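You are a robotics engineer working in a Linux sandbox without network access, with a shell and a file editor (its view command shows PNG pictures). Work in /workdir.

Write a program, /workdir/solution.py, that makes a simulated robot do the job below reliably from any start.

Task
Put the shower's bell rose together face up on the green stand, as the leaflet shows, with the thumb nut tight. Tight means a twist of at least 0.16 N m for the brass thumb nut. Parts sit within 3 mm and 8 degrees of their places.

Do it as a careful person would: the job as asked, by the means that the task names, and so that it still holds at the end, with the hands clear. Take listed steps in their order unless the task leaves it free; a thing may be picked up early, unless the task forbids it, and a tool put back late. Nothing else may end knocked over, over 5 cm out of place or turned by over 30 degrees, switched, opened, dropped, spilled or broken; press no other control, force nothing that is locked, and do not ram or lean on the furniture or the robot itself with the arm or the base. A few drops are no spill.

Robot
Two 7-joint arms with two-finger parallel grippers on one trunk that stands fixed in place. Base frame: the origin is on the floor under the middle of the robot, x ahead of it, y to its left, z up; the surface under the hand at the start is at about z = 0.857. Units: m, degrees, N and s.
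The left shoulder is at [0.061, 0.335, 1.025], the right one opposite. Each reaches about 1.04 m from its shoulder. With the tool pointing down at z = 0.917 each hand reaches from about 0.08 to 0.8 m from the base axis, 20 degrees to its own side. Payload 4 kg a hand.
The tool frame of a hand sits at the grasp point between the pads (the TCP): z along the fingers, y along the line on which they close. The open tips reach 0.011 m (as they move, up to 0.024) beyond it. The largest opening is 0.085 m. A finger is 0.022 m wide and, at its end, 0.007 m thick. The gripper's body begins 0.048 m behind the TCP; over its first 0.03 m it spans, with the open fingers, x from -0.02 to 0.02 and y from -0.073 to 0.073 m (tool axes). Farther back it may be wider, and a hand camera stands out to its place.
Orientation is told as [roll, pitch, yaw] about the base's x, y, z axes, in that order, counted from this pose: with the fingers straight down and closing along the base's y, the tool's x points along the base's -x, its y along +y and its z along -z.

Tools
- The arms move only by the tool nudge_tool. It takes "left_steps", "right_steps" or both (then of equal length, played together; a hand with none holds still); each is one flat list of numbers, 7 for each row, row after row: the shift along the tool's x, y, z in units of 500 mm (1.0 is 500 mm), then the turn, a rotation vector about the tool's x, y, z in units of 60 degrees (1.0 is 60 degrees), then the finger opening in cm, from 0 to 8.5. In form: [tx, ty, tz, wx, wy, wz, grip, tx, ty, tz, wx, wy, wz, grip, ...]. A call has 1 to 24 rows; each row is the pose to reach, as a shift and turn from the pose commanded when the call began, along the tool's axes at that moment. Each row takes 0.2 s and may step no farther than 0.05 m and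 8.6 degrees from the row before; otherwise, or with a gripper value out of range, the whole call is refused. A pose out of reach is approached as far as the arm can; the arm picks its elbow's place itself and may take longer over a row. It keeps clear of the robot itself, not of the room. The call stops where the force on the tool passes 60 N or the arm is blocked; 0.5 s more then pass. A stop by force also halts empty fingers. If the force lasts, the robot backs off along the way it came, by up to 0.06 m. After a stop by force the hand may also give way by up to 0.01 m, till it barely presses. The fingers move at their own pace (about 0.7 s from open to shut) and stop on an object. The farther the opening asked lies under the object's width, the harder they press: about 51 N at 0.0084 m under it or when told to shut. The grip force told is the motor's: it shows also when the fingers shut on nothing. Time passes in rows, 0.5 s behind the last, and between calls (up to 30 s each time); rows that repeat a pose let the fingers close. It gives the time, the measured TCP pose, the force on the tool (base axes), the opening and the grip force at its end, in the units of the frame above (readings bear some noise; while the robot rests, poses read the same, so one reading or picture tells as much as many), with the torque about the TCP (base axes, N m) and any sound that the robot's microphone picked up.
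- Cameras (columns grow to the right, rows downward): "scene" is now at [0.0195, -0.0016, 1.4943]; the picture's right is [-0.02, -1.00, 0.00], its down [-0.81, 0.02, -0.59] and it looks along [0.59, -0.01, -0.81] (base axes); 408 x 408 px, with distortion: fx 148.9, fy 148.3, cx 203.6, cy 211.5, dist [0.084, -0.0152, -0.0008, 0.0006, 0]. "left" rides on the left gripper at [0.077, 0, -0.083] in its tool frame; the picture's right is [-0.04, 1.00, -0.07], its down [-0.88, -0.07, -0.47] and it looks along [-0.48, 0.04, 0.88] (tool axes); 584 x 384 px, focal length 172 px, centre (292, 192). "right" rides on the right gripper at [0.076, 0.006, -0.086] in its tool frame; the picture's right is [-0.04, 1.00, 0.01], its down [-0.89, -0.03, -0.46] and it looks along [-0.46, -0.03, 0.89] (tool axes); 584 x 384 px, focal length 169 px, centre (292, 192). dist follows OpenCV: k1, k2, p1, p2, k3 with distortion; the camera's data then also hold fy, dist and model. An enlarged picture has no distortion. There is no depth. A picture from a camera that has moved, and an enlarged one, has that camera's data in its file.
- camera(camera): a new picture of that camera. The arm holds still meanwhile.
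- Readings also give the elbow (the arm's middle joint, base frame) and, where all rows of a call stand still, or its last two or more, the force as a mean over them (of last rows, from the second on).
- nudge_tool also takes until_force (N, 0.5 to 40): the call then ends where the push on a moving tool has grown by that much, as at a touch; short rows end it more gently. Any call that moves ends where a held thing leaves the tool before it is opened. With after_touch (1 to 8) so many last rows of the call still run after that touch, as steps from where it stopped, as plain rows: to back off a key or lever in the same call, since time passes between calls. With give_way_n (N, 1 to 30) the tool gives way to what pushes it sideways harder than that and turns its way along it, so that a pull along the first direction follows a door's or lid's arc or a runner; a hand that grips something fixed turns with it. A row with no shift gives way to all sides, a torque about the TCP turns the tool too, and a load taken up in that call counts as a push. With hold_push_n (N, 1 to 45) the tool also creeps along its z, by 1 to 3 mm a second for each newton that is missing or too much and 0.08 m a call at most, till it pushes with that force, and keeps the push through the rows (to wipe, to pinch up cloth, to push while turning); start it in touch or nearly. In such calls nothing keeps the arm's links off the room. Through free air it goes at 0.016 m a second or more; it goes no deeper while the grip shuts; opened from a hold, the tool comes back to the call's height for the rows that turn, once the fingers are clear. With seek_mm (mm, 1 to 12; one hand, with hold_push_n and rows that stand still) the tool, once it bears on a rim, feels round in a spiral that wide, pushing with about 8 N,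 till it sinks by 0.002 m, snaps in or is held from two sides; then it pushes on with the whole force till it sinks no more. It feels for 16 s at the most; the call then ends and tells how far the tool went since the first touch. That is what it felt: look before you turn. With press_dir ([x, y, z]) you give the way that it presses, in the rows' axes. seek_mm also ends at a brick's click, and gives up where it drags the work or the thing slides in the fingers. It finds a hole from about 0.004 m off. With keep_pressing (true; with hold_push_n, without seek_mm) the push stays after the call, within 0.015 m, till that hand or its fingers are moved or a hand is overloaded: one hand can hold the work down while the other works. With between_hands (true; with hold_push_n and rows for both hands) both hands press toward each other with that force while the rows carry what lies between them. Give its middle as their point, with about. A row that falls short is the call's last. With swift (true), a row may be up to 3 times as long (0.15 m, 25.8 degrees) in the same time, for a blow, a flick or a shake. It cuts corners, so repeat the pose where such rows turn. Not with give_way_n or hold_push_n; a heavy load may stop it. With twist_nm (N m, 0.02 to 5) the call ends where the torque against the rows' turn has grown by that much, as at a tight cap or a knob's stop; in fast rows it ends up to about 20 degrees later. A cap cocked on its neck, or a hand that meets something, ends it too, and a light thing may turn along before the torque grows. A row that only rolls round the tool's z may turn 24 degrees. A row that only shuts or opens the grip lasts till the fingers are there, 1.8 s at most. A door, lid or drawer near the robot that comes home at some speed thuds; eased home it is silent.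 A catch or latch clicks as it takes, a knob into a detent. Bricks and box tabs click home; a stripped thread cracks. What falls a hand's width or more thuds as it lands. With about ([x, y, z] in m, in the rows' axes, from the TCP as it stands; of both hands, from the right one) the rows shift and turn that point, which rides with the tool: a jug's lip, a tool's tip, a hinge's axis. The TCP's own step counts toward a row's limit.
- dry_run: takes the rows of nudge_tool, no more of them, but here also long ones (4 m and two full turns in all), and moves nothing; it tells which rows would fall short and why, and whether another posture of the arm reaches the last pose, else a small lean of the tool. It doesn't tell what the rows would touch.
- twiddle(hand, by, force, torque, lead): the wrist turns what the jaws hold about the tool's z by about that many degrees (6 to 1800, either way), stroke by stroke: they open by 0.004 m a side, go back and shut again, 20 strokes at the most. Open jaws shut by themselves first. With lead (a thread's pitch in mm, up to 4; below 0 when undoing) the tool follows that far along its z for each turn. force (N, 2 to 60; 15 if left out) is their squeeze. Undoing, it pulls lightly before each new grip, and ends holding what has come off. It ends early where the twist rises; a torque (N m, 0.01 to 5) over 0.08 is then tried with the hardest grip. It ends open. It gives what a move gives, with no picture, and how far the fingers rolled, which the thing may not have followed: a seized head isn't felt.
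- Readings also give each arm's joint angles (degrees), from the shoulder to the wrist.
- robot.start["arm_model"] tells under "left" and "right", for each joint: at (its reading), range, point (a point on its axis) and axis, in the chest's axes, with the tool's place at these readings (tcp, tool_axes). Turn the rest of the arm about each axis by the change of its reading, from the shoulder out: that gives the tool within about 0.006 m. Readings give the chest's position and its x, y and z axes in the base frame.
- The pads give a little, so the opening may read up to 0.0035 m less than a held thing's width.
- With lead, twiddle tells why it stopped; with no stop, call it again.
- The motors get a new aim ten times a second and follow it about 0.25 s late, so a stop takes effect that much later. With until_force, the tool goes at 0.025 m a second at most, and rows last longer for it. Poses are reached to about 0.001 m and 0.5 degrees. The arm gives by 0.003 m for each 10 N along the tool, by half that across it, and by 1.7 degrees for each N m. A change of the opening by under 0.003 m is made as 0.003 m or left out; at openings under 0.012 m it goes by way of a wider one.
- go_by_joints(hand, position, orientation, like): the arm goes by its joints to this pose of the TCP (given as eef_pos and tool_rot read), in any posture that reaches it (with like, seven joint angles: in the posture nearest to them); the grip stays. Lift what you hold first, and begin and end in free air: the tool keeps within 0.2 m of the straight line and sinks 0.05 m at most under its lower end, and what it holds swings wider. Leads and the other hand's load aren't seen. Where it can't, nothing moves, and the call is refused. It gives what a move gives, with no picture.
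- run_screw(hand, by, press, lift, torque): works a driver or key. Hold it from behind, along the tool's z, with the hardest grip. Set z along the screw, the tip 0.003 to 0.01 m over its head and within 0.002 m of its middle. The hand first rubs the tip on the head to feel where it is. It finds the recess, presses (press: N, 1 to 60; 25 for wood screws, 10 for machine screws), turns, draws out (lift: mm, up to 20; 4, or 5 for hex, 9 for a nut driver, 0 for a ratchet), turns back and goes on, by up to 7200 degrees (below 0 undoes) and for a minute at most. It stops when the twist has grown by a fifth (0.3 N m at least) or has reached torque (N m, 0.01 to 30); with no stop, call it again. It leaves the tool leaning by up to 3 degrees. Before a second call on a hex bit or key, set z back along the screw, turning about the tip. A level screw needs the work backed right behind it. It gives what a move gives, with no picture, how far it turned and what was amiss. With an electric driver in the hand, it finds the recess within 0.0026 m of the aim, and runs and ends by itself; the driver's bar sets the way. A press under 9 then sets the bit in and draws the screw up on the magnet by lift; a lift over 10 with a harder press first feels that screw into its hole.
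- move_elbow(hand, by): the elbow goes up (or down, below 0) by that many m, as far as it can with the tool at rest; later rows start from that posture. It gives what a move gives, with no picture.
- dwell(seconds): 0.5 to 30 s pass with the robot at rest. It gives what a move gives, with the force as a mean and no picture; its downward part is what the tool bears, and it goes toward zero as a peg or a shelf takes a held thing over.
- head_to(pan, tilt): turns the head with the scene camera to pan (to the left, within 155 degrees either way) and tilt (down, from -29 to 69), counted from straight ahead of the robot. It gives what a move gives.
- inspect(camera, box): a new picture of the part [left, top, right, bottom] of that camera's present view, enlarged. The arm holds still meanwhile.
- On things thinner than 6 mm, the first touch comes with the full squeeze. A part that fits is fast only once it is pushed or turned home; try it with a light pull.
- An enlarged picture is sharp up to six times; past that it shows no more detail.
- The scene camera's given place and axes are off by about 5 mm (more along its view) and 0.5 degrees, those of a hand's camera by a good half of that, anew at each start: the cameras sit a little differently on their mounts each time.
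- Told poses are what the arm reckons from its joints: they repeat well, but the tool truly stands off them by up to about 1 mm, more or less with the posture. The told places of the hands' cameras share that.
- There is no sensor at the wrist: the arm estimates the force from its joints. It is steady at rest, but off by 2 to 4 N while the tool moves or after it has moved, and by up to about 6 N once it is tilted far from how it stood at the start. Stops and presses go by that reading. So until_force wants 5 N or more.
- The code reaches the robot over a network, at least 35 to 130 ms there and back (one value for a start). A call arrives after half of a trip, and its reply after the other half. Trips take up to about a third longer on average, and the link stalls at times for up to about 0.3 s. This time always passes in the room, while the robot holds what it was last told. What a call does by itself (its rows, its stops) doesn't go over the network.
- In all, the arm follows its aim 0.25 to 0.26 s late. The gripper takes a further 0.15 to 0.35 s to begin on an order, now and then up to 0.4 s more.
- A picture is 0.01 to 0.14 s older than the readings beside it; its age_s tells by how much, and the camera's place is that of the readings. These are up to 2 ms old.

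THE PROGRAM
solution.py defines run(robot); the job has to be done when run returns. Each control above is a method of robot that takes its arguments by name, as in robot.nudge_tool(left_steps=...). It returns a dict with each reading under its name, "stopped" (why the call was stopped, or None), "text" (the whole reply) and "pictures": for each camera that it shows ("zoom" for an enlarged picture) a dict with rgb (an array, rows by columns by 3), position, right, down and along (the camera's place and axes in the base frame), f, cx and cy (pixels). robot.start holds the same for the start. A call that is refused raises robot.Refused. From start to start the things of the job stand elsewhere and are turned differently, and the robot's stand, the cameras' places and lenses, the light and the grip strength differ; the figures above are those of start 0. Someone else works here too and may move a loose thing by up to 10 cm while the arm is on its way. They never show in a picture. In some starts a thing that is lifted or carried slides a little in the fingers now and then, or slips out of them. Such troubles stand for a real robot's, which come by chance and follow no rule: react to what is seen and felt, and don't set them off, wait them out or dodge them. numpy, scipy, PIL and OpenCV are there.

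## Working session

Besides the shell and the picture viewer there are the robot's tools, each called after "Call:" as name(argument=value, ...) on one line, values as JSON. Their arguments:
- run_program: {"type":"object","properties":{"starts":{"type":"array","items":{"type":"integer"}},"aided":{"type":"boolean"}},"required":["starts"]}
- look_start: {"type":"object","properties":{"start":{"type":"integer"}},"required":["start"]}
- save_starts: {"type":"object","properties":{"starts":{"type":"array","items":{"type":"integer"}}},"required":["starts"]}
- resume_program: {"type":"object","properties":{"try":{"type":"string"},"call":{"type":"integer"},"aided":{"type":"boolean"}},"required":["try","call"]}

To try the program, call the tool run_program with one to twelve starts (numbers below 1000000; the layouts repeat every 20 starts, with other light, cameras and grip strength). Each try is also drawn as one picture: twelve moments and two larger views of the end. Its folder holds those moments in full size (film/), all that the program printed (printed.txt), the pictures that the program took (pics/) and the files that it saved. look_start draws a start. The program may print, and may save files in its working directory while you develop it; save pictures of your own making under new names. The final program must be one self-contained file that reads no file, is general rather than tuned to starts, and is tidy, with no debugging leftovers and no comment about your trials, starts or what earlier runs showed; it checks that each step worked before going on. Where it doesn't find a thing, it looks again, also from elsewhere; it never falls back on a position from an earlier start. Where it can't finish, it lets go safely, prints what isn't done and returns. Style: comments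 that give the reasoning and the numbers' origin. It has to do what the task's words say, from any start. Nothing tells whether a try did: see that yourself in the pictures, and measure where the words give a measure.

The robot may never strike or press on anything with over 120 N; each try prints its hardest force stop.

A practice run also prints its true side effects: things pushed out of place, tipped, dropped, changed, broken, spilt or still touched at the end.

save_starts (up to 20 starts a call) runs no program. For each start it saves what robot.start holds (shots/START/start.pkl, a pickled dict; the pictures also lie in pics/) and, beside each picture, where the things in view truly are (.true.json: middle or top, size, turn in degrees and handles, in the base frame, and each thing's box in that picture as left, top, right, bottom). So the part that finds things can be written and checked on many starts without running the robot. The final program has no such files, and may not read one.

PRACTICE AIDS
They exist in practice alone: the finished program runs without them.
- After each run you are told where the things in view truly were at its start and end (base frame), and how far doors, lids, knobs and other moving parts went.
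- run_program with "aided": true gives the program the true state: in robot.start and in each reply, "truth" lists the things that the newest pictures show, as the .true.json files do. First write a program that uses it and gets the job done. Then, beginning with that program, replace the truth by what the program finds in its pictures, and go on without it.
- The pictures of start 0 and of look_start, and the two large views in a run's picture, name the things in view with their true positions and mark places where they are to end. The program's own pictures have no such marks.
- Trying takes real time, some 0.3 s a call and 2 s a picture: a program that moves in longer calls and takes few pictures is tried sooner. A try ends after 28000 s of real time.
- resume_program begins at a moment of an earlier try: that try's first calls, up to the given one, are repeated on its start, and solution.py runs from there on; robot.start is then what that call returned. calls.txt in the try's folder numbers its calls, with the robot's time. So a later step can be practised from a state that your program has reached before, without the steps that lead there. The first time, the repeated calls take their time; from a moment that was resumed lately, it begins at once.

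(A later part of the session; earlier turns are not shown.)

```bash
cd /workdir && ls && cat build.sh && wc -l src/*.py && cat src/a_geom.py src/b_parts.py
```

```text
__pycache__
a1.py
a2.py
bench.py
build.sh
cal0.npy
cl.py
devlib.py
dv.py
e1.py
e10.py
e11.py
e12.py
e13.py
e2.py
e3.py
e4.py
e5.py
e6.py
e7.py
e8.py
e9.py
kin.py
lg.sh
mk.sh
mont.py
pics
runs
shots
solution.py
src
src_v1
start0
t1.py
t2.py
vis0.py
x1.py
x2.py
#!/bin/bash
cd /workdir; cat src/a_geom.py src/b_parts.py src/c_vision.py src/d_hand.py src/e_job.py > solution.py
[ "$1" = final ] || cat src/z_dev.py $1 >> solution.py
python3 -m py_compile solution.py
   60 src/a_geom.py
   48 src/b_parts.py
  250 src/c_vision.py
  145 src/d_hand.py
  420 src/e_job.py
   85 src/old_geom.py
   59 src/x_fit.py
   54 src/x_hand.py
    9 src/x_torque.py
   68 src/z_dev.py
 1198 total
from collections import namedtuple

import cv2
import numpy as np
from scipy.ndimage import gaussian_filter1d
from scipy.optimize import least_squares
from scipy.spatial.transform import Rotation

MM = 0.001
UP = np.array([0.0, 0.0, 1.0])
UPRIGHT = np.zeros(3)


class Mishap(Exception):
    """A step went wrong and is worth trying again."""


class GiveUp(Exception):
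    """The job cannot be finished; the text says why."""


# ---------------------------------------------------------------- geometry

def turn(vector):
    return Rotation.from_rotvec(vector).as_matrix()


def attitude(yaw, lean=UPRIGHT):
    """The tool's axes (columns): fingers straight down, turned by yaw, then tipped by lean."""
    return turn(lean) @ turn(UP * np.radians(yaw)) @ np.diag([-1.0, 1.0, -1.0])


def unit(v):
    return v / np.linalg.norm(v, axis=-1, keepdims=True)


def heading(degrees):
    a = np.radians(degrees)
    return np.stack([np.cos(a), np.sin(a), 0 * a], -1)


def swing(start, end):
    """The rotation vector of the shortest turn from one direction to another."""
    normal = np.cross(start, end)
    size = np.linalg.norm(normal)
    return normal * np.arctan2(size, start @ end) / max(size, 1e-9)


def angle_between(a, b):
    return float(np.degrees(np.linalg.norm(swing(a, b))))


def apart(a, b):
    """Distance in plan."""
    return float(np.hypot(*(a - b)[:2]))


def ramp(x, low, high):
    return np.clip((x - low) / (high - low), 0, 1)


# ---------------------------------------------------------------- the things

# Colours are judged by ratios of the channels, which survive changes of exposure; the ramps are
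# wide because the colour cast varies. Each gives 0 (not that colour) to 1.
def green(r, g, b):
    return ramp(g / np.maximum(r, b), 1.0, 1.25)


def yellow(r, g, b):
    return ramp(r / b, 1.15, 1.7)


def neutral(r, g, b):
    return 1 - ramp(np.maximum(r / b, b / r), 1.3, 1.8)


def white(r, g, b):
    return neutral(r, g, b) * ramp(np.minimum(r, b), 80, 140)


def black(r, g, b):
    return neutral(r, g, b) * (1 - ramp(g, 80, 130))


# Every thing is known by its circular edges. Sizes are in mm, measured in enlarged pictures;
# heights count from the thing's foot.
#   sign: +1 brighter outside the edge, -1 brighter inside, 0 either (polished metal)
#   side: +1 only the half nearer the camera is sharp, -1 only the farther half, 0 all of it
Ring = namedtuple("Ring", "radius height sign side weight", defaults=(0, 1))
Band = namedtuple("Band", "inner outer height colour")
#   width: across the outside; seat: height of the foot over the bell's foot when assembled
Thing = namedtuple("Thing", "name width height rings band seat", defaults=(0,))

STAND = Thing("stand", 90, 0, [Ring(13, 0, 1), Ring(21, 0, -1)], Band(30, 42, -12, green), 11.5)
BELL = Thing("bell", 58.8, 60, [Ring(29.4, 60, 0, -1), Ring(27.6, 60, 0), Ring(24.2, 56, 1)],
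             Band(8, 22, 56, yellow))
LIMITER = Thing("flow limiter", 22, 10.2, [Ring(3.45, 10.2, 1), Ring(6.2, 10.2, -1), Ring(8.4, 10.2, 1)],
                Band(8.8, 10.4, 10.2, green), 28)
SCREEN = Thing("grit screen", 30, 9.4,
               [Ring(3.45, 9.4, 1), Ring(5.97, 9.4, -1), Ring(13.2, 9.4, 1), Ring(15, 9.4, -1)],
               Band(13.5, 14.7, 9.4, yellow), 38)
DISC = Thing("spreader disc", 44, 9, [Ring(3.45, 15.1, 1), Ring(22, 9, -1)], Band(9, 13, 9, white), 47)
GASKET = Thing("gasket", 54, 7, [Ring(22.6, 7, -1, 1), Ring(27, 7, 1, -1), Ring(22.6, 7, 1, -1, 0.5), Ring(27, 7, -1, 1, 0.5)],
               Band(23.3, 26.3, 7, black), 56)
PLATE = Thing("nozzle plate", 58.8, 9.3, [Ring(8.8, 9.3, 0), Ring(26.8, 9.3, 0)], Band(11, 25, 9.3, neutral), 63)
NUT = Thing("thumb nut", 24, 15.6, [Ring(10.56, 15.6, 0)], Band(0, 9, 15.6, yellow), 72)
PARTS = (BELL, LIMITER, SCREEN, DISC, GASKET, PLATE, NUT)       # in the leaflet's order
```

```bash
cd /workdir && cat src/e_job.py
```

```text
# ---------------------------------------------------------------- the job

TABLE = 0.86            # m; only for the first look, then a touch on the stand gives the real height
# Over the table:
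BOARD = 6 * MM          # the face of the parts board
STAND_FACE = 20 * MM
SOCKET_TOP = 32 * MM
CRUISE = 140 * MM       # the TCP; the fingertips then pass 15 mm over the stud of the mounted bell
# Over the bell's foot:
RIM = 60 * MM
STUD = 80 * MM
WORK_YAW = -90          # the hand's camera is then on the side away from the tall leaflet
GASKET_WALL = 23.5 * MM # from the gasket's middle to the TCP when it is held by its wall
TORQUE = 0.25           # N m; half as much again as the 0.16 asked for


class Job:
    def __init__(self, robot):
        self.hand, self.helper = Hand(robot, "right"), Hand(robot, "left")
        self.table = TABLE
        self.base = None        # the floor of the socket, where the bell's foot goes
        self.stack = [STAND]    # what is put together so far
        self.places = {}        # name -> where a loose part's foot is thought to be
        self.holder = None      # where the bell stood on the board
        self.held = None        # the pose of the part in the fingers, in tool axes

    # ---- finding

    def seat(self, thing):
        return self.base + UP * thing.seat * MM

    def cruise_to(self, pos, yaw=WORK_YAW, opening=None):
        pos = np.r_[pos[:2], self.table + CRUISE]
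        self.hand.rise(pos[2])
        self.hand.move(pos, yaw, self.hand.stretch(pos), opening, rest=2)

    def look_at(self, thing, foot, margin=15 * MM, axis=UP):
        return self.hand.look(foot + axis * thing.height * MM, thing.width * MM + 2 * margin)

    def guesses(self, thing, expected):
        """Places worth a close look: the expected one, then the likeliest in wider views from several sides."""
        hand = self.hand
        levels = [expected[2]]
        if thing not in self.stack:     # a part that fell may lie on the board or table, the stand or the bell
            levels = [self.table + BOARD, self.table + STAND_FACE, self.seat(thing)[2] + 4 * MM]

        def likeliest(middle, radius):
            view = hand.look(np.r_[middle[:2], levels[0]], 2 * radius)
            found = [hit for z in levels for hit in search(view, thing, np.r_[middle[:2], z], radius)]
            return [place for score, place in sorted(found, key=lambda hit: -hit[0])[:3] if score > 0.2]

        if self.base is not None:
            yield expected
            self.cruise_to(expected - attitude(WORK_YAW)[:, 0] * 60 * MM)
            yield from likeliest(expected, 0.14)
        for x, y, yaw in ((0.4, -0.08, -20), (0.33, 0.05, -170), (0.36, -0.25, -170)):
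            hand.rise(self.table + CRUISE)
            hand.move(np.array([x, y, self.table + 0.31]), yaw, UPRIGHT, WIDE, rest=2)
            yield from likeliest(hand.pos + hand.axes[:, 0] * 0.03, 0.45)

    def find(self, thing, expected):
        """Bring the camera over the thing and give the place of its foot."""
        for place in self.guesses(thing, expected):
            # With the hand 37 mm back, the camera looks nearly straight down and past the fingers.
            self.cruise_to(place - attitude(WORK_YAW)[:, 0] * 37 * MM, opening=WIDE)
            view = self.look_at(thing, place)
            pose = recognise(view, thing, place, 15 * MM) or recognise(view, thing, place, 15 * MM, free="xyzab")
            if pose:
                return pose.foot
        raise GiveUp(f"I cannot find the {thing.name} lying right side up")

    def get_ready(self):
        """Park the left hand out of the way and bring both arms into a known posture."""
        for hand, pos, yaw in ((self.helper, [0.3, 0.4, 1.19], 30), (self.hand, [0.4, -0.08, 1.19], -20)):
            hand.move(np.r_[hand.pos[:2], max(hand.pos[2], 1.17)])
            hand.move(pos)
            hand.take_posture(np.array(pos), yaw)

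    def calibrate(self):
        """Measure the stand's place, and on it how the hand's camera really sits."""
        hand = self.hand
        for _ in range(3):
            top, views = self.find(STAND, UP * (TABLE + SOCKET_TOP)), []
            for yaw, back, height in ((-110, 0, 0.15), (-40, 0.04, 0.15), (-40, 0.04, 0.075), (-40, -0.01, 0.075),
                                      (-220, 0.04, 0.075), (-220, -0.01, 0.075), (-220, 0.04, 0.15)):
                hand.move(top + UP * height - attitude(yaw)[:, 0] * back, yaw, rest=3)
                views.append(hand.look(top, 0.07))
            pose, error = fit_camera(views, top)
            if pose.quality < 0.7:
                continue
            # The fingertips, 27 mm apart, both land on the socket's top: that gives the camera's
            # shift along the fingers, which is allowed 14 mm either way.
            touch = pose.foot + UP * finger_reach(27 * MM)
            hand.move(touch + UP * 30 * MM, WORK_YAW, opening=27 * MM)
            hand.move_exactly(touch + UP * 14 * MM)
            touched = hand.lower(touch[2] - 14 * MM, pace=MM) > 1.5 * MM
            error[2] = touch[2] - hand.pos[2]
            hand.rise(TABLE + CRUISE)
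            if touched:
                hand.error = error
                self.base = pose.foot - UP * (error[2] + STAND.seat * MM)
                self.table = self.seat(STAND)[2] - SOCKET_TOP
                return
        raise GiveUp("I cannot measure the stand")

    def note_places(self):
        """One wide picture tells where to begin looking for each part."""
        self.hand.move(np.array([0.4, -0.02, self.table + 0.3]), -20, opening=WIDE, rest=2)
        middle = np.array([0.38, 0, self.table + BOARD])
        view = self.hand.look(middle, 0.42)
        self.places = {thing.name: search(view, thing, middle, 0.35)[0][1] for thing in PARTS}

    # ---- taking up

    def choose_grasp(self, thing, foot, opening, lean, shunned):
        """The yaw and the TCP's offset that leave the fingers most room, away from the shunned yaws."""
        hand = self.hand
        room = (lambda points: 1.0) if thing is BELL else free_ground(hand.look(foot, 0.16), thing, foot, self.holder)
        beside_bell = BELL in self.stack and foot[2] < self.base[2] + RIM - 15 * MM
        options = []
        for yaw in np.arange(-330, -25, 5) + 5 * round(hand.bearing(foot) / 5):        # the wrist's range
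            x, y = attitude(yaw).T[:2]
            for sides in ([-1], [1]) if thing is GASKET else ([-1, 1],):
                shift = sides[0] * GASKET_WALL if thing is GASKET else 0
                # A finger is 22 mm wide, and 11 mm thick at the height of the parts' tops.
                outward = np.linspace(thing.width / 2 * MM + 3 * MM, abs(shift) + opening / 2 + 11 * MM, 7)
                clear = min(9 * MM, np.min(room(np.array([foot + x * a + y * b * side for side in sides for b in outward
                                                          for a in np.linspace(-11, 11, 7) * MM]))))
                if beside_bell:     # the knuckles and the camera, as discs of 22 mm radius, must miss the bell too
                    bulges = [y * b for b in np.linspace(-45, 45, 7)] + [x * 77 + y * b for b in (-25, 0, 25)]
                    clear = min([clear] + [apart(foot + y * shift + b * MM, self.base) - 52 * MM for b in bulges])
                uneven = tip_drop(attitude(yaw, lean), opening) - finger_reach(opening)
                tried = sum(abs((yaw - other + 90) % 180 - 90) < 25 for other in shunned)
                options.append(((clear - 2 * uneven) / MM - 5 * tried - abs(yaw - WORK_YAW) / 100, yaw, y * shift))
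        print("grasp", max(options, key=lambda option: option[0])[:2])
        return max(options, key=lambda option: option[0])[1:]

    def pick(self, thing, shunned):
        """Take the thing up and measure how it lies in the fingers."""
        hand = self.hand
        foot = self.places[thing.name] = self.find(thing, self.places[thing.name])
        if self.holder is None:
            self.holder = foot
        # The soft gasket is taken by its wall, so that it stays round; its curve adds 2 mm to the wall's 4.4.
        width = (6.4 if thing is GASKET else thing.width) * MM
        opening = width + (11 if thing in (BELL, GASKET) else 8) * MM
        # The fingertips' height over the foot: the bell by its rim, the nut so that they miss the plate later.
        tips = (48 if thing is BELL else 6 if thing is NUT else 1.5) * MM
        lean = hand.stretch(foot + heading(hand.bearing(foot)) * (thing is GASKET) * GASKET_WALL + UP * (tips + 65 * MM))
        yaw, shift = self.choose_grasp(thing, foot, opening, lean, shunned)
        axes = attitude(yaw, lean)
        offset = np.r_[(shift - axes[:, 2] * finger_reach(width))[:2], tips + tip_drop(axes, width)]

        self.cruise_to(foot + offset, yaw, opening)
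        hand.lower((foot + offset)[2] + 40 * MM, force=12, pace=5 * MM)
        pose = recognise(self.look_at(thing, foot), thing, foot, 5 * MM, free="xyzab")
        if not pose:
            raise Mishap("it is no longer where it was")
        grip = pose.foot + offset
        hand.move_exactly(grip + UP * (thing.height * MM - tips + 9 * MM), lean=lean)
        if hand.lower(grip[2]) > 2.5 * MM:
            shunned.append(yaw)
            raise Mishap("something is in the fingers' way")
        hand.move(opening=0, rest=2)
        if abs(hand.gap - width) > 3.5 * MM:
            hand.move(opening=max(opening, hand.gap + 6 * MM), rest=2)
            raise Mishap("the fingers did not close on it")
        self.places[thing.name], self.grasp_yaw = pose.foot, yaw
        self.held = Pose(hand.axes.T @ (pose.foot - hand.pos), hand.axes.T @ UP, 1.0)
        hand.move(hand.aim[:3] + UP * 25 * MM, pace=0.01)
        self.measure_held(thing)

    def measure_held(self, thing):
        """See how the thing lies in the fingers now. True if it has stayed as it was."""
        hand, before = self.hand, self.held
        if hand.gap < 2 * MM:
            raise Mishap("it slipped out of the fingers")
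        foot, axis = self.held_foot(), hand.axes @ before.axis
        view = self.look_at(thing, foot, 10 * MM, axis)
        pose = recognise(view, thing, foot, 10 * MM, axis, "xyzab")
        if not pose:
            raise Mishap("it lies badly in the fingers")
        if angle_between(pose.axis, axis) < 2:      # within the fit's scatter: keep the tilt, for a surer place
            pose = fit([view], thing, pose.foot, axis)
        self.held = Pose(hand.axes.T @ (pose.foot - hand.pos), hand.axes.T @ pose.axis, pose.quality)
        return np.linalg.norm(self.held.foot - before.foot) < 0.6 * MM and angle_between(pose.axis, axis) < 2

    def held_foot(self):
        return self.hand.pos + self.hand.axes @ self.held.foot

    def present(self, foot, yaw=WORK_YAW):
        """The hand's position, yaw and lean that hold the thing upright with its foot there."""
        lean = swing(attitude(yaw) @ self.held.axis, UP)
        return foot - attitude(yaw, lean) @ self.held.foot, yaw, lean

    def release(self, thing):
        hand = self.hand
        away = unit((hand.pos - self.held_foot()) * [1, 1, 0] + 1e-9)
        hand.move(opening=hand.gap + (12 if thing is BELL else 5) * MM, rest=3)
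        if thing is GASKET:     # rubber clings, and the stud is right behind the inner finger: open outwards
            hand.move(hand.aim[:3] + away * 1.5 * MM, opening=16 * MM, rest=4)
        self.held = None
        hand.move(hand.aim[:3] + UP * 10 * MM, pace=2.5 * MM, rest=0)

    def let_go(self, thing):
        """Empty the hand: a part that is still held goes back to where it was taken from."""
        hand = self.hand
        if self.held:
            hand.move(rest=3)
        try:
            if self.held and hand.gap > 2 * MM:
                home = self.places[thing.name]
                if apart(self.held_foot(), home) > 20 * MM:
                    hand.move(hand.aim[:3] + UP * max(0, self.base[2] + STUD + 20 * MM - self.held_foot()[2]), pace=0.01)
                    hand.move(np.r_[(hand.aim[:2] + home[:2]) / 2, hand.aim[2]], pace=0.03, rest=0)
                hand.move(*self.present(home + UP * 25 * MM, self.grasp_yaw), pace=0.02)
                hand.lower(hand.pos[2] - 26 * MM)
                self.release(thing)
        except Mishap:
            pass
        if self.held:           # it fell, so it is looked for under the hand first
            self.places[thing.name] = np.r_[self.held_foot()[:2], self.table + BOARD]
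            self.held = None
        hand.rise(self.table + CRUISE)

    # ---- putting in place

    def carry(self, over):
        """Bring the held thing's foot to that height beside the work, and measure the work's place anew."""
        hand, top = self.hand, self.stack[-1]
        foot = self.held_foot()
        near = self.base + (foot - self.base) * min(1, 0.1 / max(apart(foot, self.base), MM))
        hand.move(*self.present(np.r_[near[:2], over]), pace=0.03, rest=0)      # high enough 0.1 m before the stud
        place = self.seat(top)
        for _ in range(3):
            hand.move(*self.present(np.r_[place[:2], over] - attitude(WORK_YAW)[:, 0] * 37 * MM), pace=0.03, rest=2)
            view = self.look_at(BELL, place + UP * (top.height - BELL.height) * MM)
            pose = recognise(view, top, place, 12 * MM, free="xy")
            if pose:
                break
            place = search(hand.look(place, 0.3), top, place, 0.12)[0][1]
        else:
            raise Mishap("I lost sight of the stand")
        # Parts have 0.5 mm of play round the stud. So the bell's own rings count while they show,
        # and after that the top part only tells whether the whole has been moved.
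        base = np.r_[pose.foot[:2], self.base[2]]
        bell = fit([view], BELL, base, free="xy")
        if top is not STAND and bell.quality > 0.6:
            self.base = bell.foot
        elif top is STAND or apart(base, self.base) > 1.3 * MM:
            self.base = base

    def aim(self, thing, foot):
        """Hold the thing's foot at that point, following it if it slides in the fingers."""
        for _ in range(4):
            self.hand.move_exactly(*self.present(foot))
            if self.measure_held(thing):
                break

    def insert_bell(self):
        """The hexagonal foot is hidden under the bell, so its turn is found by feel: it has about
        3 degrees of play either way, and fits once in every 60."""
        hand, top = self.hand, self.seat(STAND)
        for yaw in WORK_YAW + np.arange(-32, 33, 4):
            hand.move_exactly(*self.present(top + UP * 1.5 * MM, yaw))
            if hand.lower(self.present(self.base - UP * MM, yaw)[0][2], force=7) < 3 * MM:
                self.measure_held(BELL)
                return self.held_foot()[2] < self.base[2] + 3 * MM
        return False

    def thread_on(self, thing):
        """Lower the thing round the stud until it is seated or the fingertips are 1.2 mm over the
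        bell's rim; the stud guides it for the rest of the way. True if the stud's tip did not stop it."""
        hand = self.hand
        hand.lower(max(self.base[2] + RIM + 1.2 * MM + tip_drop(hand.axes, hand.gap),
                       self.present(self.seat(thing) - UP * MM)[0][2]))
        # The nut meets its thread 2.5 mm under the tip.
        return self.base[2] + STUD - self.held_foot()[2] > (1.3 if thing is NUT else 8) * MM

    def put(self, thing):
        hand = self.hand
        entry = UP * (STAND.seat * MM if thing is BELL else STUD)
        for miss in np.array([[0, 0, 0], [0, 0, 0], [1, 0, 0], [-1, 0, 0], [0, 1, 0], [0, -1, 0]]) * MM:
            self.carry((self.base + entry)[2] + 20 * MM)
            hand.move(*self.present(self.base + entry + UP * 20 * MM), pace=0.02, rest=0)
            # The gasket clears the stud widely and has to be exact only at the rim.
            self.aim(thing, self.base + miss + (UP * RIM if thing is GASKET else entry) + UP * 7 * MM)
            if self.insert_bell() if thing is BELL else self.thread_on(thing):
                self.places[thing.name] = self.seat(thing)
                return self.tighten() if thing is NUT else self.release(thing)
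        raise Mishap("it does not go into its place")

    def is_seated(self, thing):
        """Two slanted views from different sides give the thing's height and tilt."""
        seat, views = self.seat(thing), []
        for offset in ([0, 0, 0], [-45, 45, 0]):
            self.cruise_to(seat + attitude(WORK_YAW) @ offset * MM, opening=WIDE)
            views.append(self.hand.look(seat + UP * thing.height * MM, 0.085))
        pose = recognise(views[0], thing, seat, 8 * MM) or recognise(views[1], thing, seat, 8 * MM)
        pose = pose and fit(views, thing, pose.foot, free="xyzab")
        print("seated", thing.name, pose and (((pose.foot - seat) / MM).round(1), np.degrees(pose.axis[:2]).round(1), round(pose.quality, 2)))
        # The job allows 3 mm and 8 degrees; but a gasket that is caught on the rim leans by only 4 to 6.
        return bool(pose and pose.quality > LEAST_QUALITY and np.linalg.norm(pose.foot - seat) < 2.8 * MM
                    and angle_between(pose.axis, UP) < (2 if thing is GASKET else 7))

    def centre_gasket(self, first_yaw):
        """Push a gasket off the rim: just over the rim the fingers close to its width, two ways."""
        hand, width = self.hand, (GASKET.width - 1) * MM
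        pos = self.base + UP * (RIM + 1.5 * MM + finger_reach(width))
        for yaw in (first_yaw, first_yaw - 90):
            self.cruise_to(pos, yaw, width + 20 * MM)
            hand.move_exactly(pos + UP * 8 * MM)
            hand.lower(pos[2])
            hand.move(opening=width, rest=2)
            hand.move(opening=width + 20 * MM, rest=2)

    def settle(self, thing):
        """True once the thing is seen in its seat."""
        for yaw in (WORK_YAW, WORK_YAW + 45) if thing is GASKET else ():
            if self.is_seated(thing):
                return True
            self.centre_gasket(yaw)
        return self.is_seated(thing)

    # ---- the nut

    def hold_stand(self):
        """The stand is light and may turn with the nut, so the left fingertips press it down. They
        come in at 45 degrees, which keeps the hands apart, and land 36 mm from the axis: outside the
        socket (23 mm) and inside the stand's narrow sides (45 mm), however it is turned."""
        helper = self.helper
        bearing = helper.bearing(self.base)
        yaw, lean = bearing + 90, helper.outward(self.base, 45)         # its camera on the robot's side
        axes = attitude(yaw, lean)
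        pos = self.base - heading(bearing) * 34 * MM - axes[:, 2] * finger_reach(0)
        pos[2] = self.table + STAND_FACE + tip_drop(axes, 0)
        self.way_back = [helper.aim.copy()]
        helper.move(pos - axes[:, 2] * 0.1 + UP * 0.1, yaw, lean, opening=0, rest=0)
        self.way_back.append(helper.aim.copy())
        helper.move(pos - axes[:, 2] * 0.03 + UP * 0.02, pace=0.02, rest=0)
        helper.move_exactly(pos + UP * 8 * MM)
        helper.lower(pos[2] - 6 * MM, pace=MM)
        helper.move(rest=12, hold_push_n=18, keep_pressing=True, press_dir=(axes.T @ -UP).tolist())
        print("hold", helper.pos, pos, helper.joints)

    def leave_stand(self):
        helper = self.helper
        helper.adopt()
        helper.move(helper.pos - helper.axes[:, 2] * 0.03 + UP * 0.02, pace=0.01, rest=0)
        while self.way_back:
            pose = self.way_back.pop()
            helper.move(pose[:3], pose[3], pose[4:], rest=0)

    def tighten(self):
        """Run the nut down lightly, then tighten it while the other hand holds the stand."""
        hand = self.hand
        self.held = None

        def stroke(by, torque, next_yaw):
            tight = hand.twiddle(by, torque)
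            print("twiddle", by, torque, tight, hand.pos, round(hand.yaw), hand.joints)
            hand.move(np.r_[self.base[:2], hand.pos[2]], next_yaw, UPRIGHT)
            return tight

        # It takes six turns. Half a turn at a time keeps the wrist off its end and the hand on the axis.
        for _ in range(13):
            if stroke(180, 0.06, hand.bearing(self.base) - 90):
                break
        # Short strokes now, with the hand's flat side towards the other hand.
        yaw = self.helper.bearing(self.base) - 160
        hand.move_exactly(hand.aim[:3], yaw)
        self.hold_stand()
        stops = 0
        for _ in range(20):
            stops = stops + 1 if stroke(40, TORQUE, yaw) else 0
            if stops == 2:      # the torque is only estimated, so it counts once it repeats
                break
        self.test_hook(stroke, yaw)
        self.leave_stand()
        hand.move(yaw=WORK_YAW)
        hand.rise(self.table + CRUISE)
        if stops < 2:
            raise GiveUp("the thumb nut does not get tight")

    def test_hook(self, stroke, yaw):
        pass

    # ---- the whole

    def mount(self, thing):
        shunned = []
        for _ in range(8):
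            try:
                self.pick(thing, shunned)
                self.put(thing)
            except Mishap as what:
                print(f"The {thing.name}: {what}.")
                self.let_go(thing)
            if apart(self.places[thing.name], self.base) < 20 * MM and self.settle(thing):
                self.stack.append(thing)
                return
        raise GiveUp(f"the {thing.name} is not in its place after eight tries")

    def assemble(self):
        self.get_ready()
        self.calibrate()
        self.note_places()
        for thing in PARTS:
            self.mount(thing)


def run(robot):
    job = Job(robot)
    try:
        job.assemble()
        print("Done.")
    except GiveUp as reason:
        print("Not done:", reason)
```

```bash
cd /workdir && cat src/d_hand.py src/z_dev.py src/x_torque.py
```

```text
# ---------------------------------------------------------------- moving

WIDE = 0.085            # the largest opening


def finger_reach(gap):
    """How far the fingertips stand beyond the TCP at that opening (they swing on links)."""
    return np.interp(gap / MM, [12, 30, 44, 58, 65, 85], [24.3, 23.7, 21.9, 19.5, 17.8, 11]) * MM


def tip_drop(axes, gap):
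    """How far the lowest corner of the fingertips (22 by 7 mm each) lies under the TCP."""
    return np.abs(axes[2]) @ [11 * MM, gap / 2 + 7 * MM, finger_reach(gap)]


class Hand:
    """One arm. A pose is a position, a yaw that counts whole turns, and a lean (rotation vector)."""

    def __init__(self, robot, side):
        self.robot, self.side = robot, side
        model = robot.start["arm_model"][side]
        self.shoulder = np.array(robot.start["chest position"]) + model["point"][1]
        self.sense = np.sign(model["axis"][0][2])       # the arms' first joints count opposite ways
        self.yaw = 0.0
        self.read(robot.start)
        self.adopt()
        self.opening = min(self.gap, WIDE)
        self.error = np.zeros(6)
        self.lens = robot.start["pictures"][side]
        self.mount = self.axes.T @ (self.lens["position"] - self.pos)
        self.mount_axes = self.axes.T @ np.stack([self.lens[key] for key in ("right", "down", "along")], 1)

    def read(self, reply):
        self.pos = np.array(reply[self.side + "_eef_pos"])
        self.axes = Rotation.from_euler("xyz", reply[self.side + "_tool_rot"], degrees=True).as_matrix() @ attitude(0)
        self.gap = reply[self.side + "_finger_gap"]
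        self.joints = np.array(reply[self.side + "_joint angles"])
        self.lean = swing(-UP, self.axes[:, 2])
        level = turn(-self.lean) @ self.axes
        self.yaw += (np.degrees(np.arctan2(-level[0, 1], level[1, 1])) - self.yaw + 180) % 360 - 180
        return reply

    def adopt(self):
        """Take the measured pose as the commanded one, as the robot does after a stop."""
        self.aim = np.r_[self.pos, self.yaw, self.lean]

    def move(self, pos=None, yaw=None, lean=None, opening=None, pace=0.04, rest=1, **options):
        """Go there in a straight line, pace metres a row. False if the move was cut short."""
        goal = self.aim.copy()
        for part, value in ((slice(0, 3), pos), (3, yaw), (slice(4, 7), lean)):
            if value is not None:
                goal[part] = value
        if opening is not None:
            self.opening = min(opening, WIDE)
        change = goal - self.aim
        angle = abs(change[3]) + np.degrees(np.linalg.norm(change[4:]))
        count = max(1, int(np.ceil(max(np.linalg.norm(change[:3]) / pace, angle / 8))))
        path = [self.aim + change * k / count for k in range(1, count + 1)] + [goal] * rest
        while path:
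            batch, path = path[:22], path[22:]          # 22 rows of 8 degrees stay under half a turn
            axes = attitude(self.aim[3], self.aim[4:])
            rows = [np.r_[axes.T @ (pose[:3] - self.aim[:3]) / 0.5,
                          Rotation.from_matrix(axes.T @ attitude(pose[3], pose[4:])).as_rotvec(degrees=True) / 60,
                          self.opening * 100] for pose in batch]
            self.yaw = (self.aim[3] + batch[-1][3]) / 2
            reply = self.read(self.robot.nudge_tool(**{self.side + "_steps": np.concatenate(rows).tolist()}, **options))
            self.aim = batch[-1]
            if reply["stopped"] or "out of reach" in reply["text"]:
                self.adopt()
                if "left the tool" in reply["text"]:
                    raise Mishap("it slipped out of the fingers")
                return False
        return True

    def move_exactly(self, pos, yaw=None, lean=None):
        """The motors take their aim in steps of 1 mm and 0.5 degrees: get onto the nearest one."""
        arrived = self.move(pos, yaw, lean, pace=0.02)
        goal = self.aim.copy()
        for _ in range(4):
            miss = goal - np.r_[self.pos, self.yaw, self.lean]
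            miss *= np.abs(miss) > [0.55 * MM, 0.55 * MM, 0.9 * MM, 0.6, 0.006, 0.006, 0.006]
            if not (arrived and miss.any()):
                break
            self.aim = goal - miss
            arrived = self.move(goal[:3], goal[3], goal[4:])
        return arrived

    def lower(self, height, force=6, pace=2 * MM):
        """Go down to that height of the TCP unless something is in the way; the distance left."""
        for _ in range(3):      # the force is only estimated, so a stop counts once it repeats
            before = self.pos[2]
            self.move(np.r_[self.aim[:2], height], pace=pace, rest=0, until_force=force)
            if self.pos[2] < height + MM or self.pos[2] > before - 0.7 * MM:
                break
        return self.pos[2] - height

    def rise(self, height):
        if self.pos[2] < height - 2 * MM:
            self.move(np.r_[self.aim[:2], height], lean=self.stretch(np.r_[self.aim[:2], height]), pace=0.02, rest=0)

    def bearing(self, pos):
        return np.degrees(np.arctan2(*(pos - self.shoulder)[1::-1]))

    def outward(self, pos, degrees):
        """The lean that points the fingers away from the shoulder by that angle."""
        return np.cross(heading(self.bearing(pos)), UP) * np.radians(degrees)

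    def stretch(self, pos):
        """The least lean with which the arm reaches pos: the wrist lies 0.31 m behind the TCP, and
        upper arm and forearm span 0.735 m when quite straight."""
        for degrees in range(0, 41, 2):
            lean = self.outward(pos, degrees)
            if np.linalg.norm(pos + turn(lean) @ UP * 0.31 - self.shoulder) < 0.722:
                break
        return lean

    def take_posture(self, pos, yaw):
        """Go to pos with the elbow up and the wrist unwound, where no joint is near its end."""
        bearing = self.bearing(pos)
        self.read(self.robot.go_by_joints(
            hand=self.side, position=pos.tolist(), orientation=[0, 0, (yaw + 180) % 360 - 180],
            like=[bearing * self.sense, 10, 0, 85, 0, 85, (yaw - bearing) % 360 - 180]))
        self.yaw += 360 * round((yaw - self.yaw) / 360)
        self.adopt()

    def twiddle(self, by, torque):
        """Turn a nut on its 1 mm thread and let go of it. True if the twist rose to that torque."""
        self.yaw -= by / 2
        reply = self.read(self.robot.twiddle(hand=self.side, by=by, torque=torque, lead=1.0))
        self.adopt()
        self.opening = self.gap
        return "torque asked for" in (reply["stopped"] or "")

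    def look(self, point, size):
        """An enlarged picture that takes in a ball of that diameter round the point."""
        d = (point - self.pos - self.axes @ self.mount) @ self.axes @ self.mount_axes
        depth = max(d[2], 0.02)
        rows, columns = self.lens["rgb"].shape[:2]
        # Past six times an enlargement shows no more.
        half = np.array([columns, rows]) / 2 * np.clip(size * self.lens["f"] * np.linalg.norm(d) / depth ** 2 / rows, 1 / 6, 1)
        middle = np.clip(d[:2] / depth * self.lens["f"] + [self.lens["cx"], self.lens["cy"]], half, [columns, rows] - half)
        reply = self.robot.inspect(camera=self.side, box=np.r_[middle - half, middle + half].tolist())
        return View(reply["pictures"]["zoom"], self.axes, self.error)


# ---- development wrapper: log and save
import pickle, traceback, builtins
np.set_printoptions(precision=4, suppress=True, linewidth=200)
_LOG = []; _D = []; _C = []; _S = dict(truth={}, t=0, n=0, tag='', first={}, ev=[])
def print(*a, **k):
    _LOG.append('%6.1f #%d ' % (_S['t'], _S['n']) + ' '.join(str(x) for x in a))
def _short(x):
    if isinstance(x, Thing): return x.name
    if isinstance(x, Pose): return 'Pose(%s ax%s q%.2f)' % ((x.foot / MM).round(1), np.degrees(x.axis[:2]).round(1), x.quality)
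    if isinstance(x, np.ndarray): return str((x / MM).round(1)) if x.size < 8 else 'arr'
    if isinstance(x, View): return 'v%d' % x.idx
    if isinstance(x, (list, tuple)): return '[' + ','.join(_short(y) for y in x[:2]) + ']'
    if isinstance(x, float): return '%.3f' % x
    return str(x)[:30]
class _Robot:
    def __init__(s, r): s.r = r; s.start = r.start; s.Refused = r.Refused
    def __getattr__(s, name):
        def call(**kw):
            r = getattr(s.r, name)(**kw); _S['n'] += 1; _S['t'] = r.get('t', _S['t'])
            _C.append((_S['n'], name, _S['t'], _S['tag'], r.get('right_eef_pos'), r.get('right_tool_rot'), r.get('right_finger_gap'), r.get('right_force'), r.get('right_torque'), r.get('right_joint angles'), r.get('stopped'), r.get('left_eef_pos'), r.get('left_force'), r.get('left_joint angles'), r.get('fingers rolled')))
            if name == 'inspect':
                _S['last'] = r
                for t in r.get('truth', []):
                    if 'foot_top_z' in t and any(t['name'].endswith(T) for T in ('stand','bell','limiter','screen','disc','gasket','plate','nut','board')):
                        _S['truth'][t['name']] = t
            elif r.get('stopped') or 'out of reach' in r['text'] or 'sound' in r['text']:
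                extra = [l for l in r['text'].split('\n') if not l.startswith(('stops so far', 'fingers rolled', 'strokes', 't:', 'left_', 'right_', 'chest', 'head pan', 'right joints', 'left joints'))]
                if 'as much as was asked' not in str(r.get('stopped')) or len(extra) > 1: print('!!', name, r.get('fingers rolled', ''), extra, r.get('right_eef_pos'))
            return r
        return call
_look = Hand.look
def look(self, point, size):
    v = _look(self, point, size); v.idx = len(_D); r = _S['last']
    _D.append(dict(pic=r['pictures']['zoom'], p=self.pos.copy(), R=self.axes.copy(), err=self.error.copy(), truth=r.get('truth'), point=point, size=size, tag=_S['tag'], gap=self.gap, n=_S['n']))
    return v
Hand.look = look
def _true(thing):
    for t in _S['last'].get('truth') or []:
        if t['name'].endswith(thing.name.replace('stud', 'bell')) and 'foot_top_z' in t:
            return 'TRUE %s z%s yaw%d tilt%d' % ([round(c * 1000) for c in t['centre'][:2]], [round(c * 1000) for c in t['foot_top_z']], t['yaw'], t['tilt'])
    return ''
def _wrap(owner, name, enter=False):
    f = owner[name] if isinstance(owner, dict) else getattr(owner, name)
    def g(*a, **k):
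        args = [x for x in a if not isinstance(x, (Job, Hand))]; th = next((x for x in a if isinstance(x, Thing)), None)
        old = _S['tag']
        if enter: _S['tag'] = old + '/' + name + (':' + th.name.split()[-1] if th else ''); print('>>', _S['tag'], 'joints', a[0].hand.joints.round(0))
        try: r = f(*a, **k)
        finally: _S['tag'] = old
        if name == 'search': print('      search', _short(args[0]), th.name, 'r', round(args[3] / MM), [(round(s, 2), _short(p)) for s, p in r[:2]])
        elif name == 'recognise': print('      rec', _short(args[0]), th.name.split()[-1], _short(r), _true(th))
        else: print('<<', name, th.name if th else '', _short(r), 'gap %.1f' % (a[0].hand.gap / MM) if isinstance(a[0], Job) else '', _short(a[0].held) if name == 'measure_held' else '', 'foot %.1f' % ((a[0].held_foot() - a[0].base)[2] / MM) if name == 'thread_on' else '')
        return r
    if isinstance(owner, dict): owner[name] = g
    else: setattr(owner, name, g)
for _n in ('search', 'recognise', 'fit_camera'): _wrap(globals(), _n)
for _n in ('find', 'pick', 'measure_held', 'carry', 'put', 'is_seated', 'tighten', 'calibrate', 'note_places', 'let_go', 'centre_gasket', 'insert_bell', 'thread_on'):
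    if hasattr(Job, _n): _wrap(Job, _n, True)
_run = run
def run(robot):
    try: _run(_Robot(robot))
    except BaseException: print(traceback.format_exc())
    open('log.txt', 'w').write('\n'.join(_LOG) + '\n')
    for d in _D: d['pic'] = dict(d['pic'], rgb=cv2.imencode('.png', d['pic']['rgb'])[1])
    pickle.dump(_D, open('D.pkl', 'wb')); pickle.dump(_C, open('C.pkl', 'wb'))
    builtins.print('\n'.join(l[:160] for l in _LOG if ' The ' in l or 'Not done' in l or 'Done' in l)[-500:], _LOG[-1][-300:] if 'Traceback' in _LOG[-1] else '')

def _hook(self, stroke, yaw):
    def yaws():
        self.hand.look(self.seat(NUT), 0.3)
        return ' '.join('%s %d z%d' % (t['name'].split()[-1], t['yaw'], t['foot_top_z'][0] * 1000) for t in _S['last']['truth'] if t['name'].split()[-1] in ('stand', 'bell', 'nut') and 'foot_top_z' in t)
    print('XX', yaws())
    for T in (0.16, 0.25, 0.25, 0.3, 0.35, 0.4, 0.5, 0.6, 0.7, 0.85, 1.0):
        ok = stroke(40, T, yaw); print('XX', T, ok, yaws())
Job.test_hook = _hook
```

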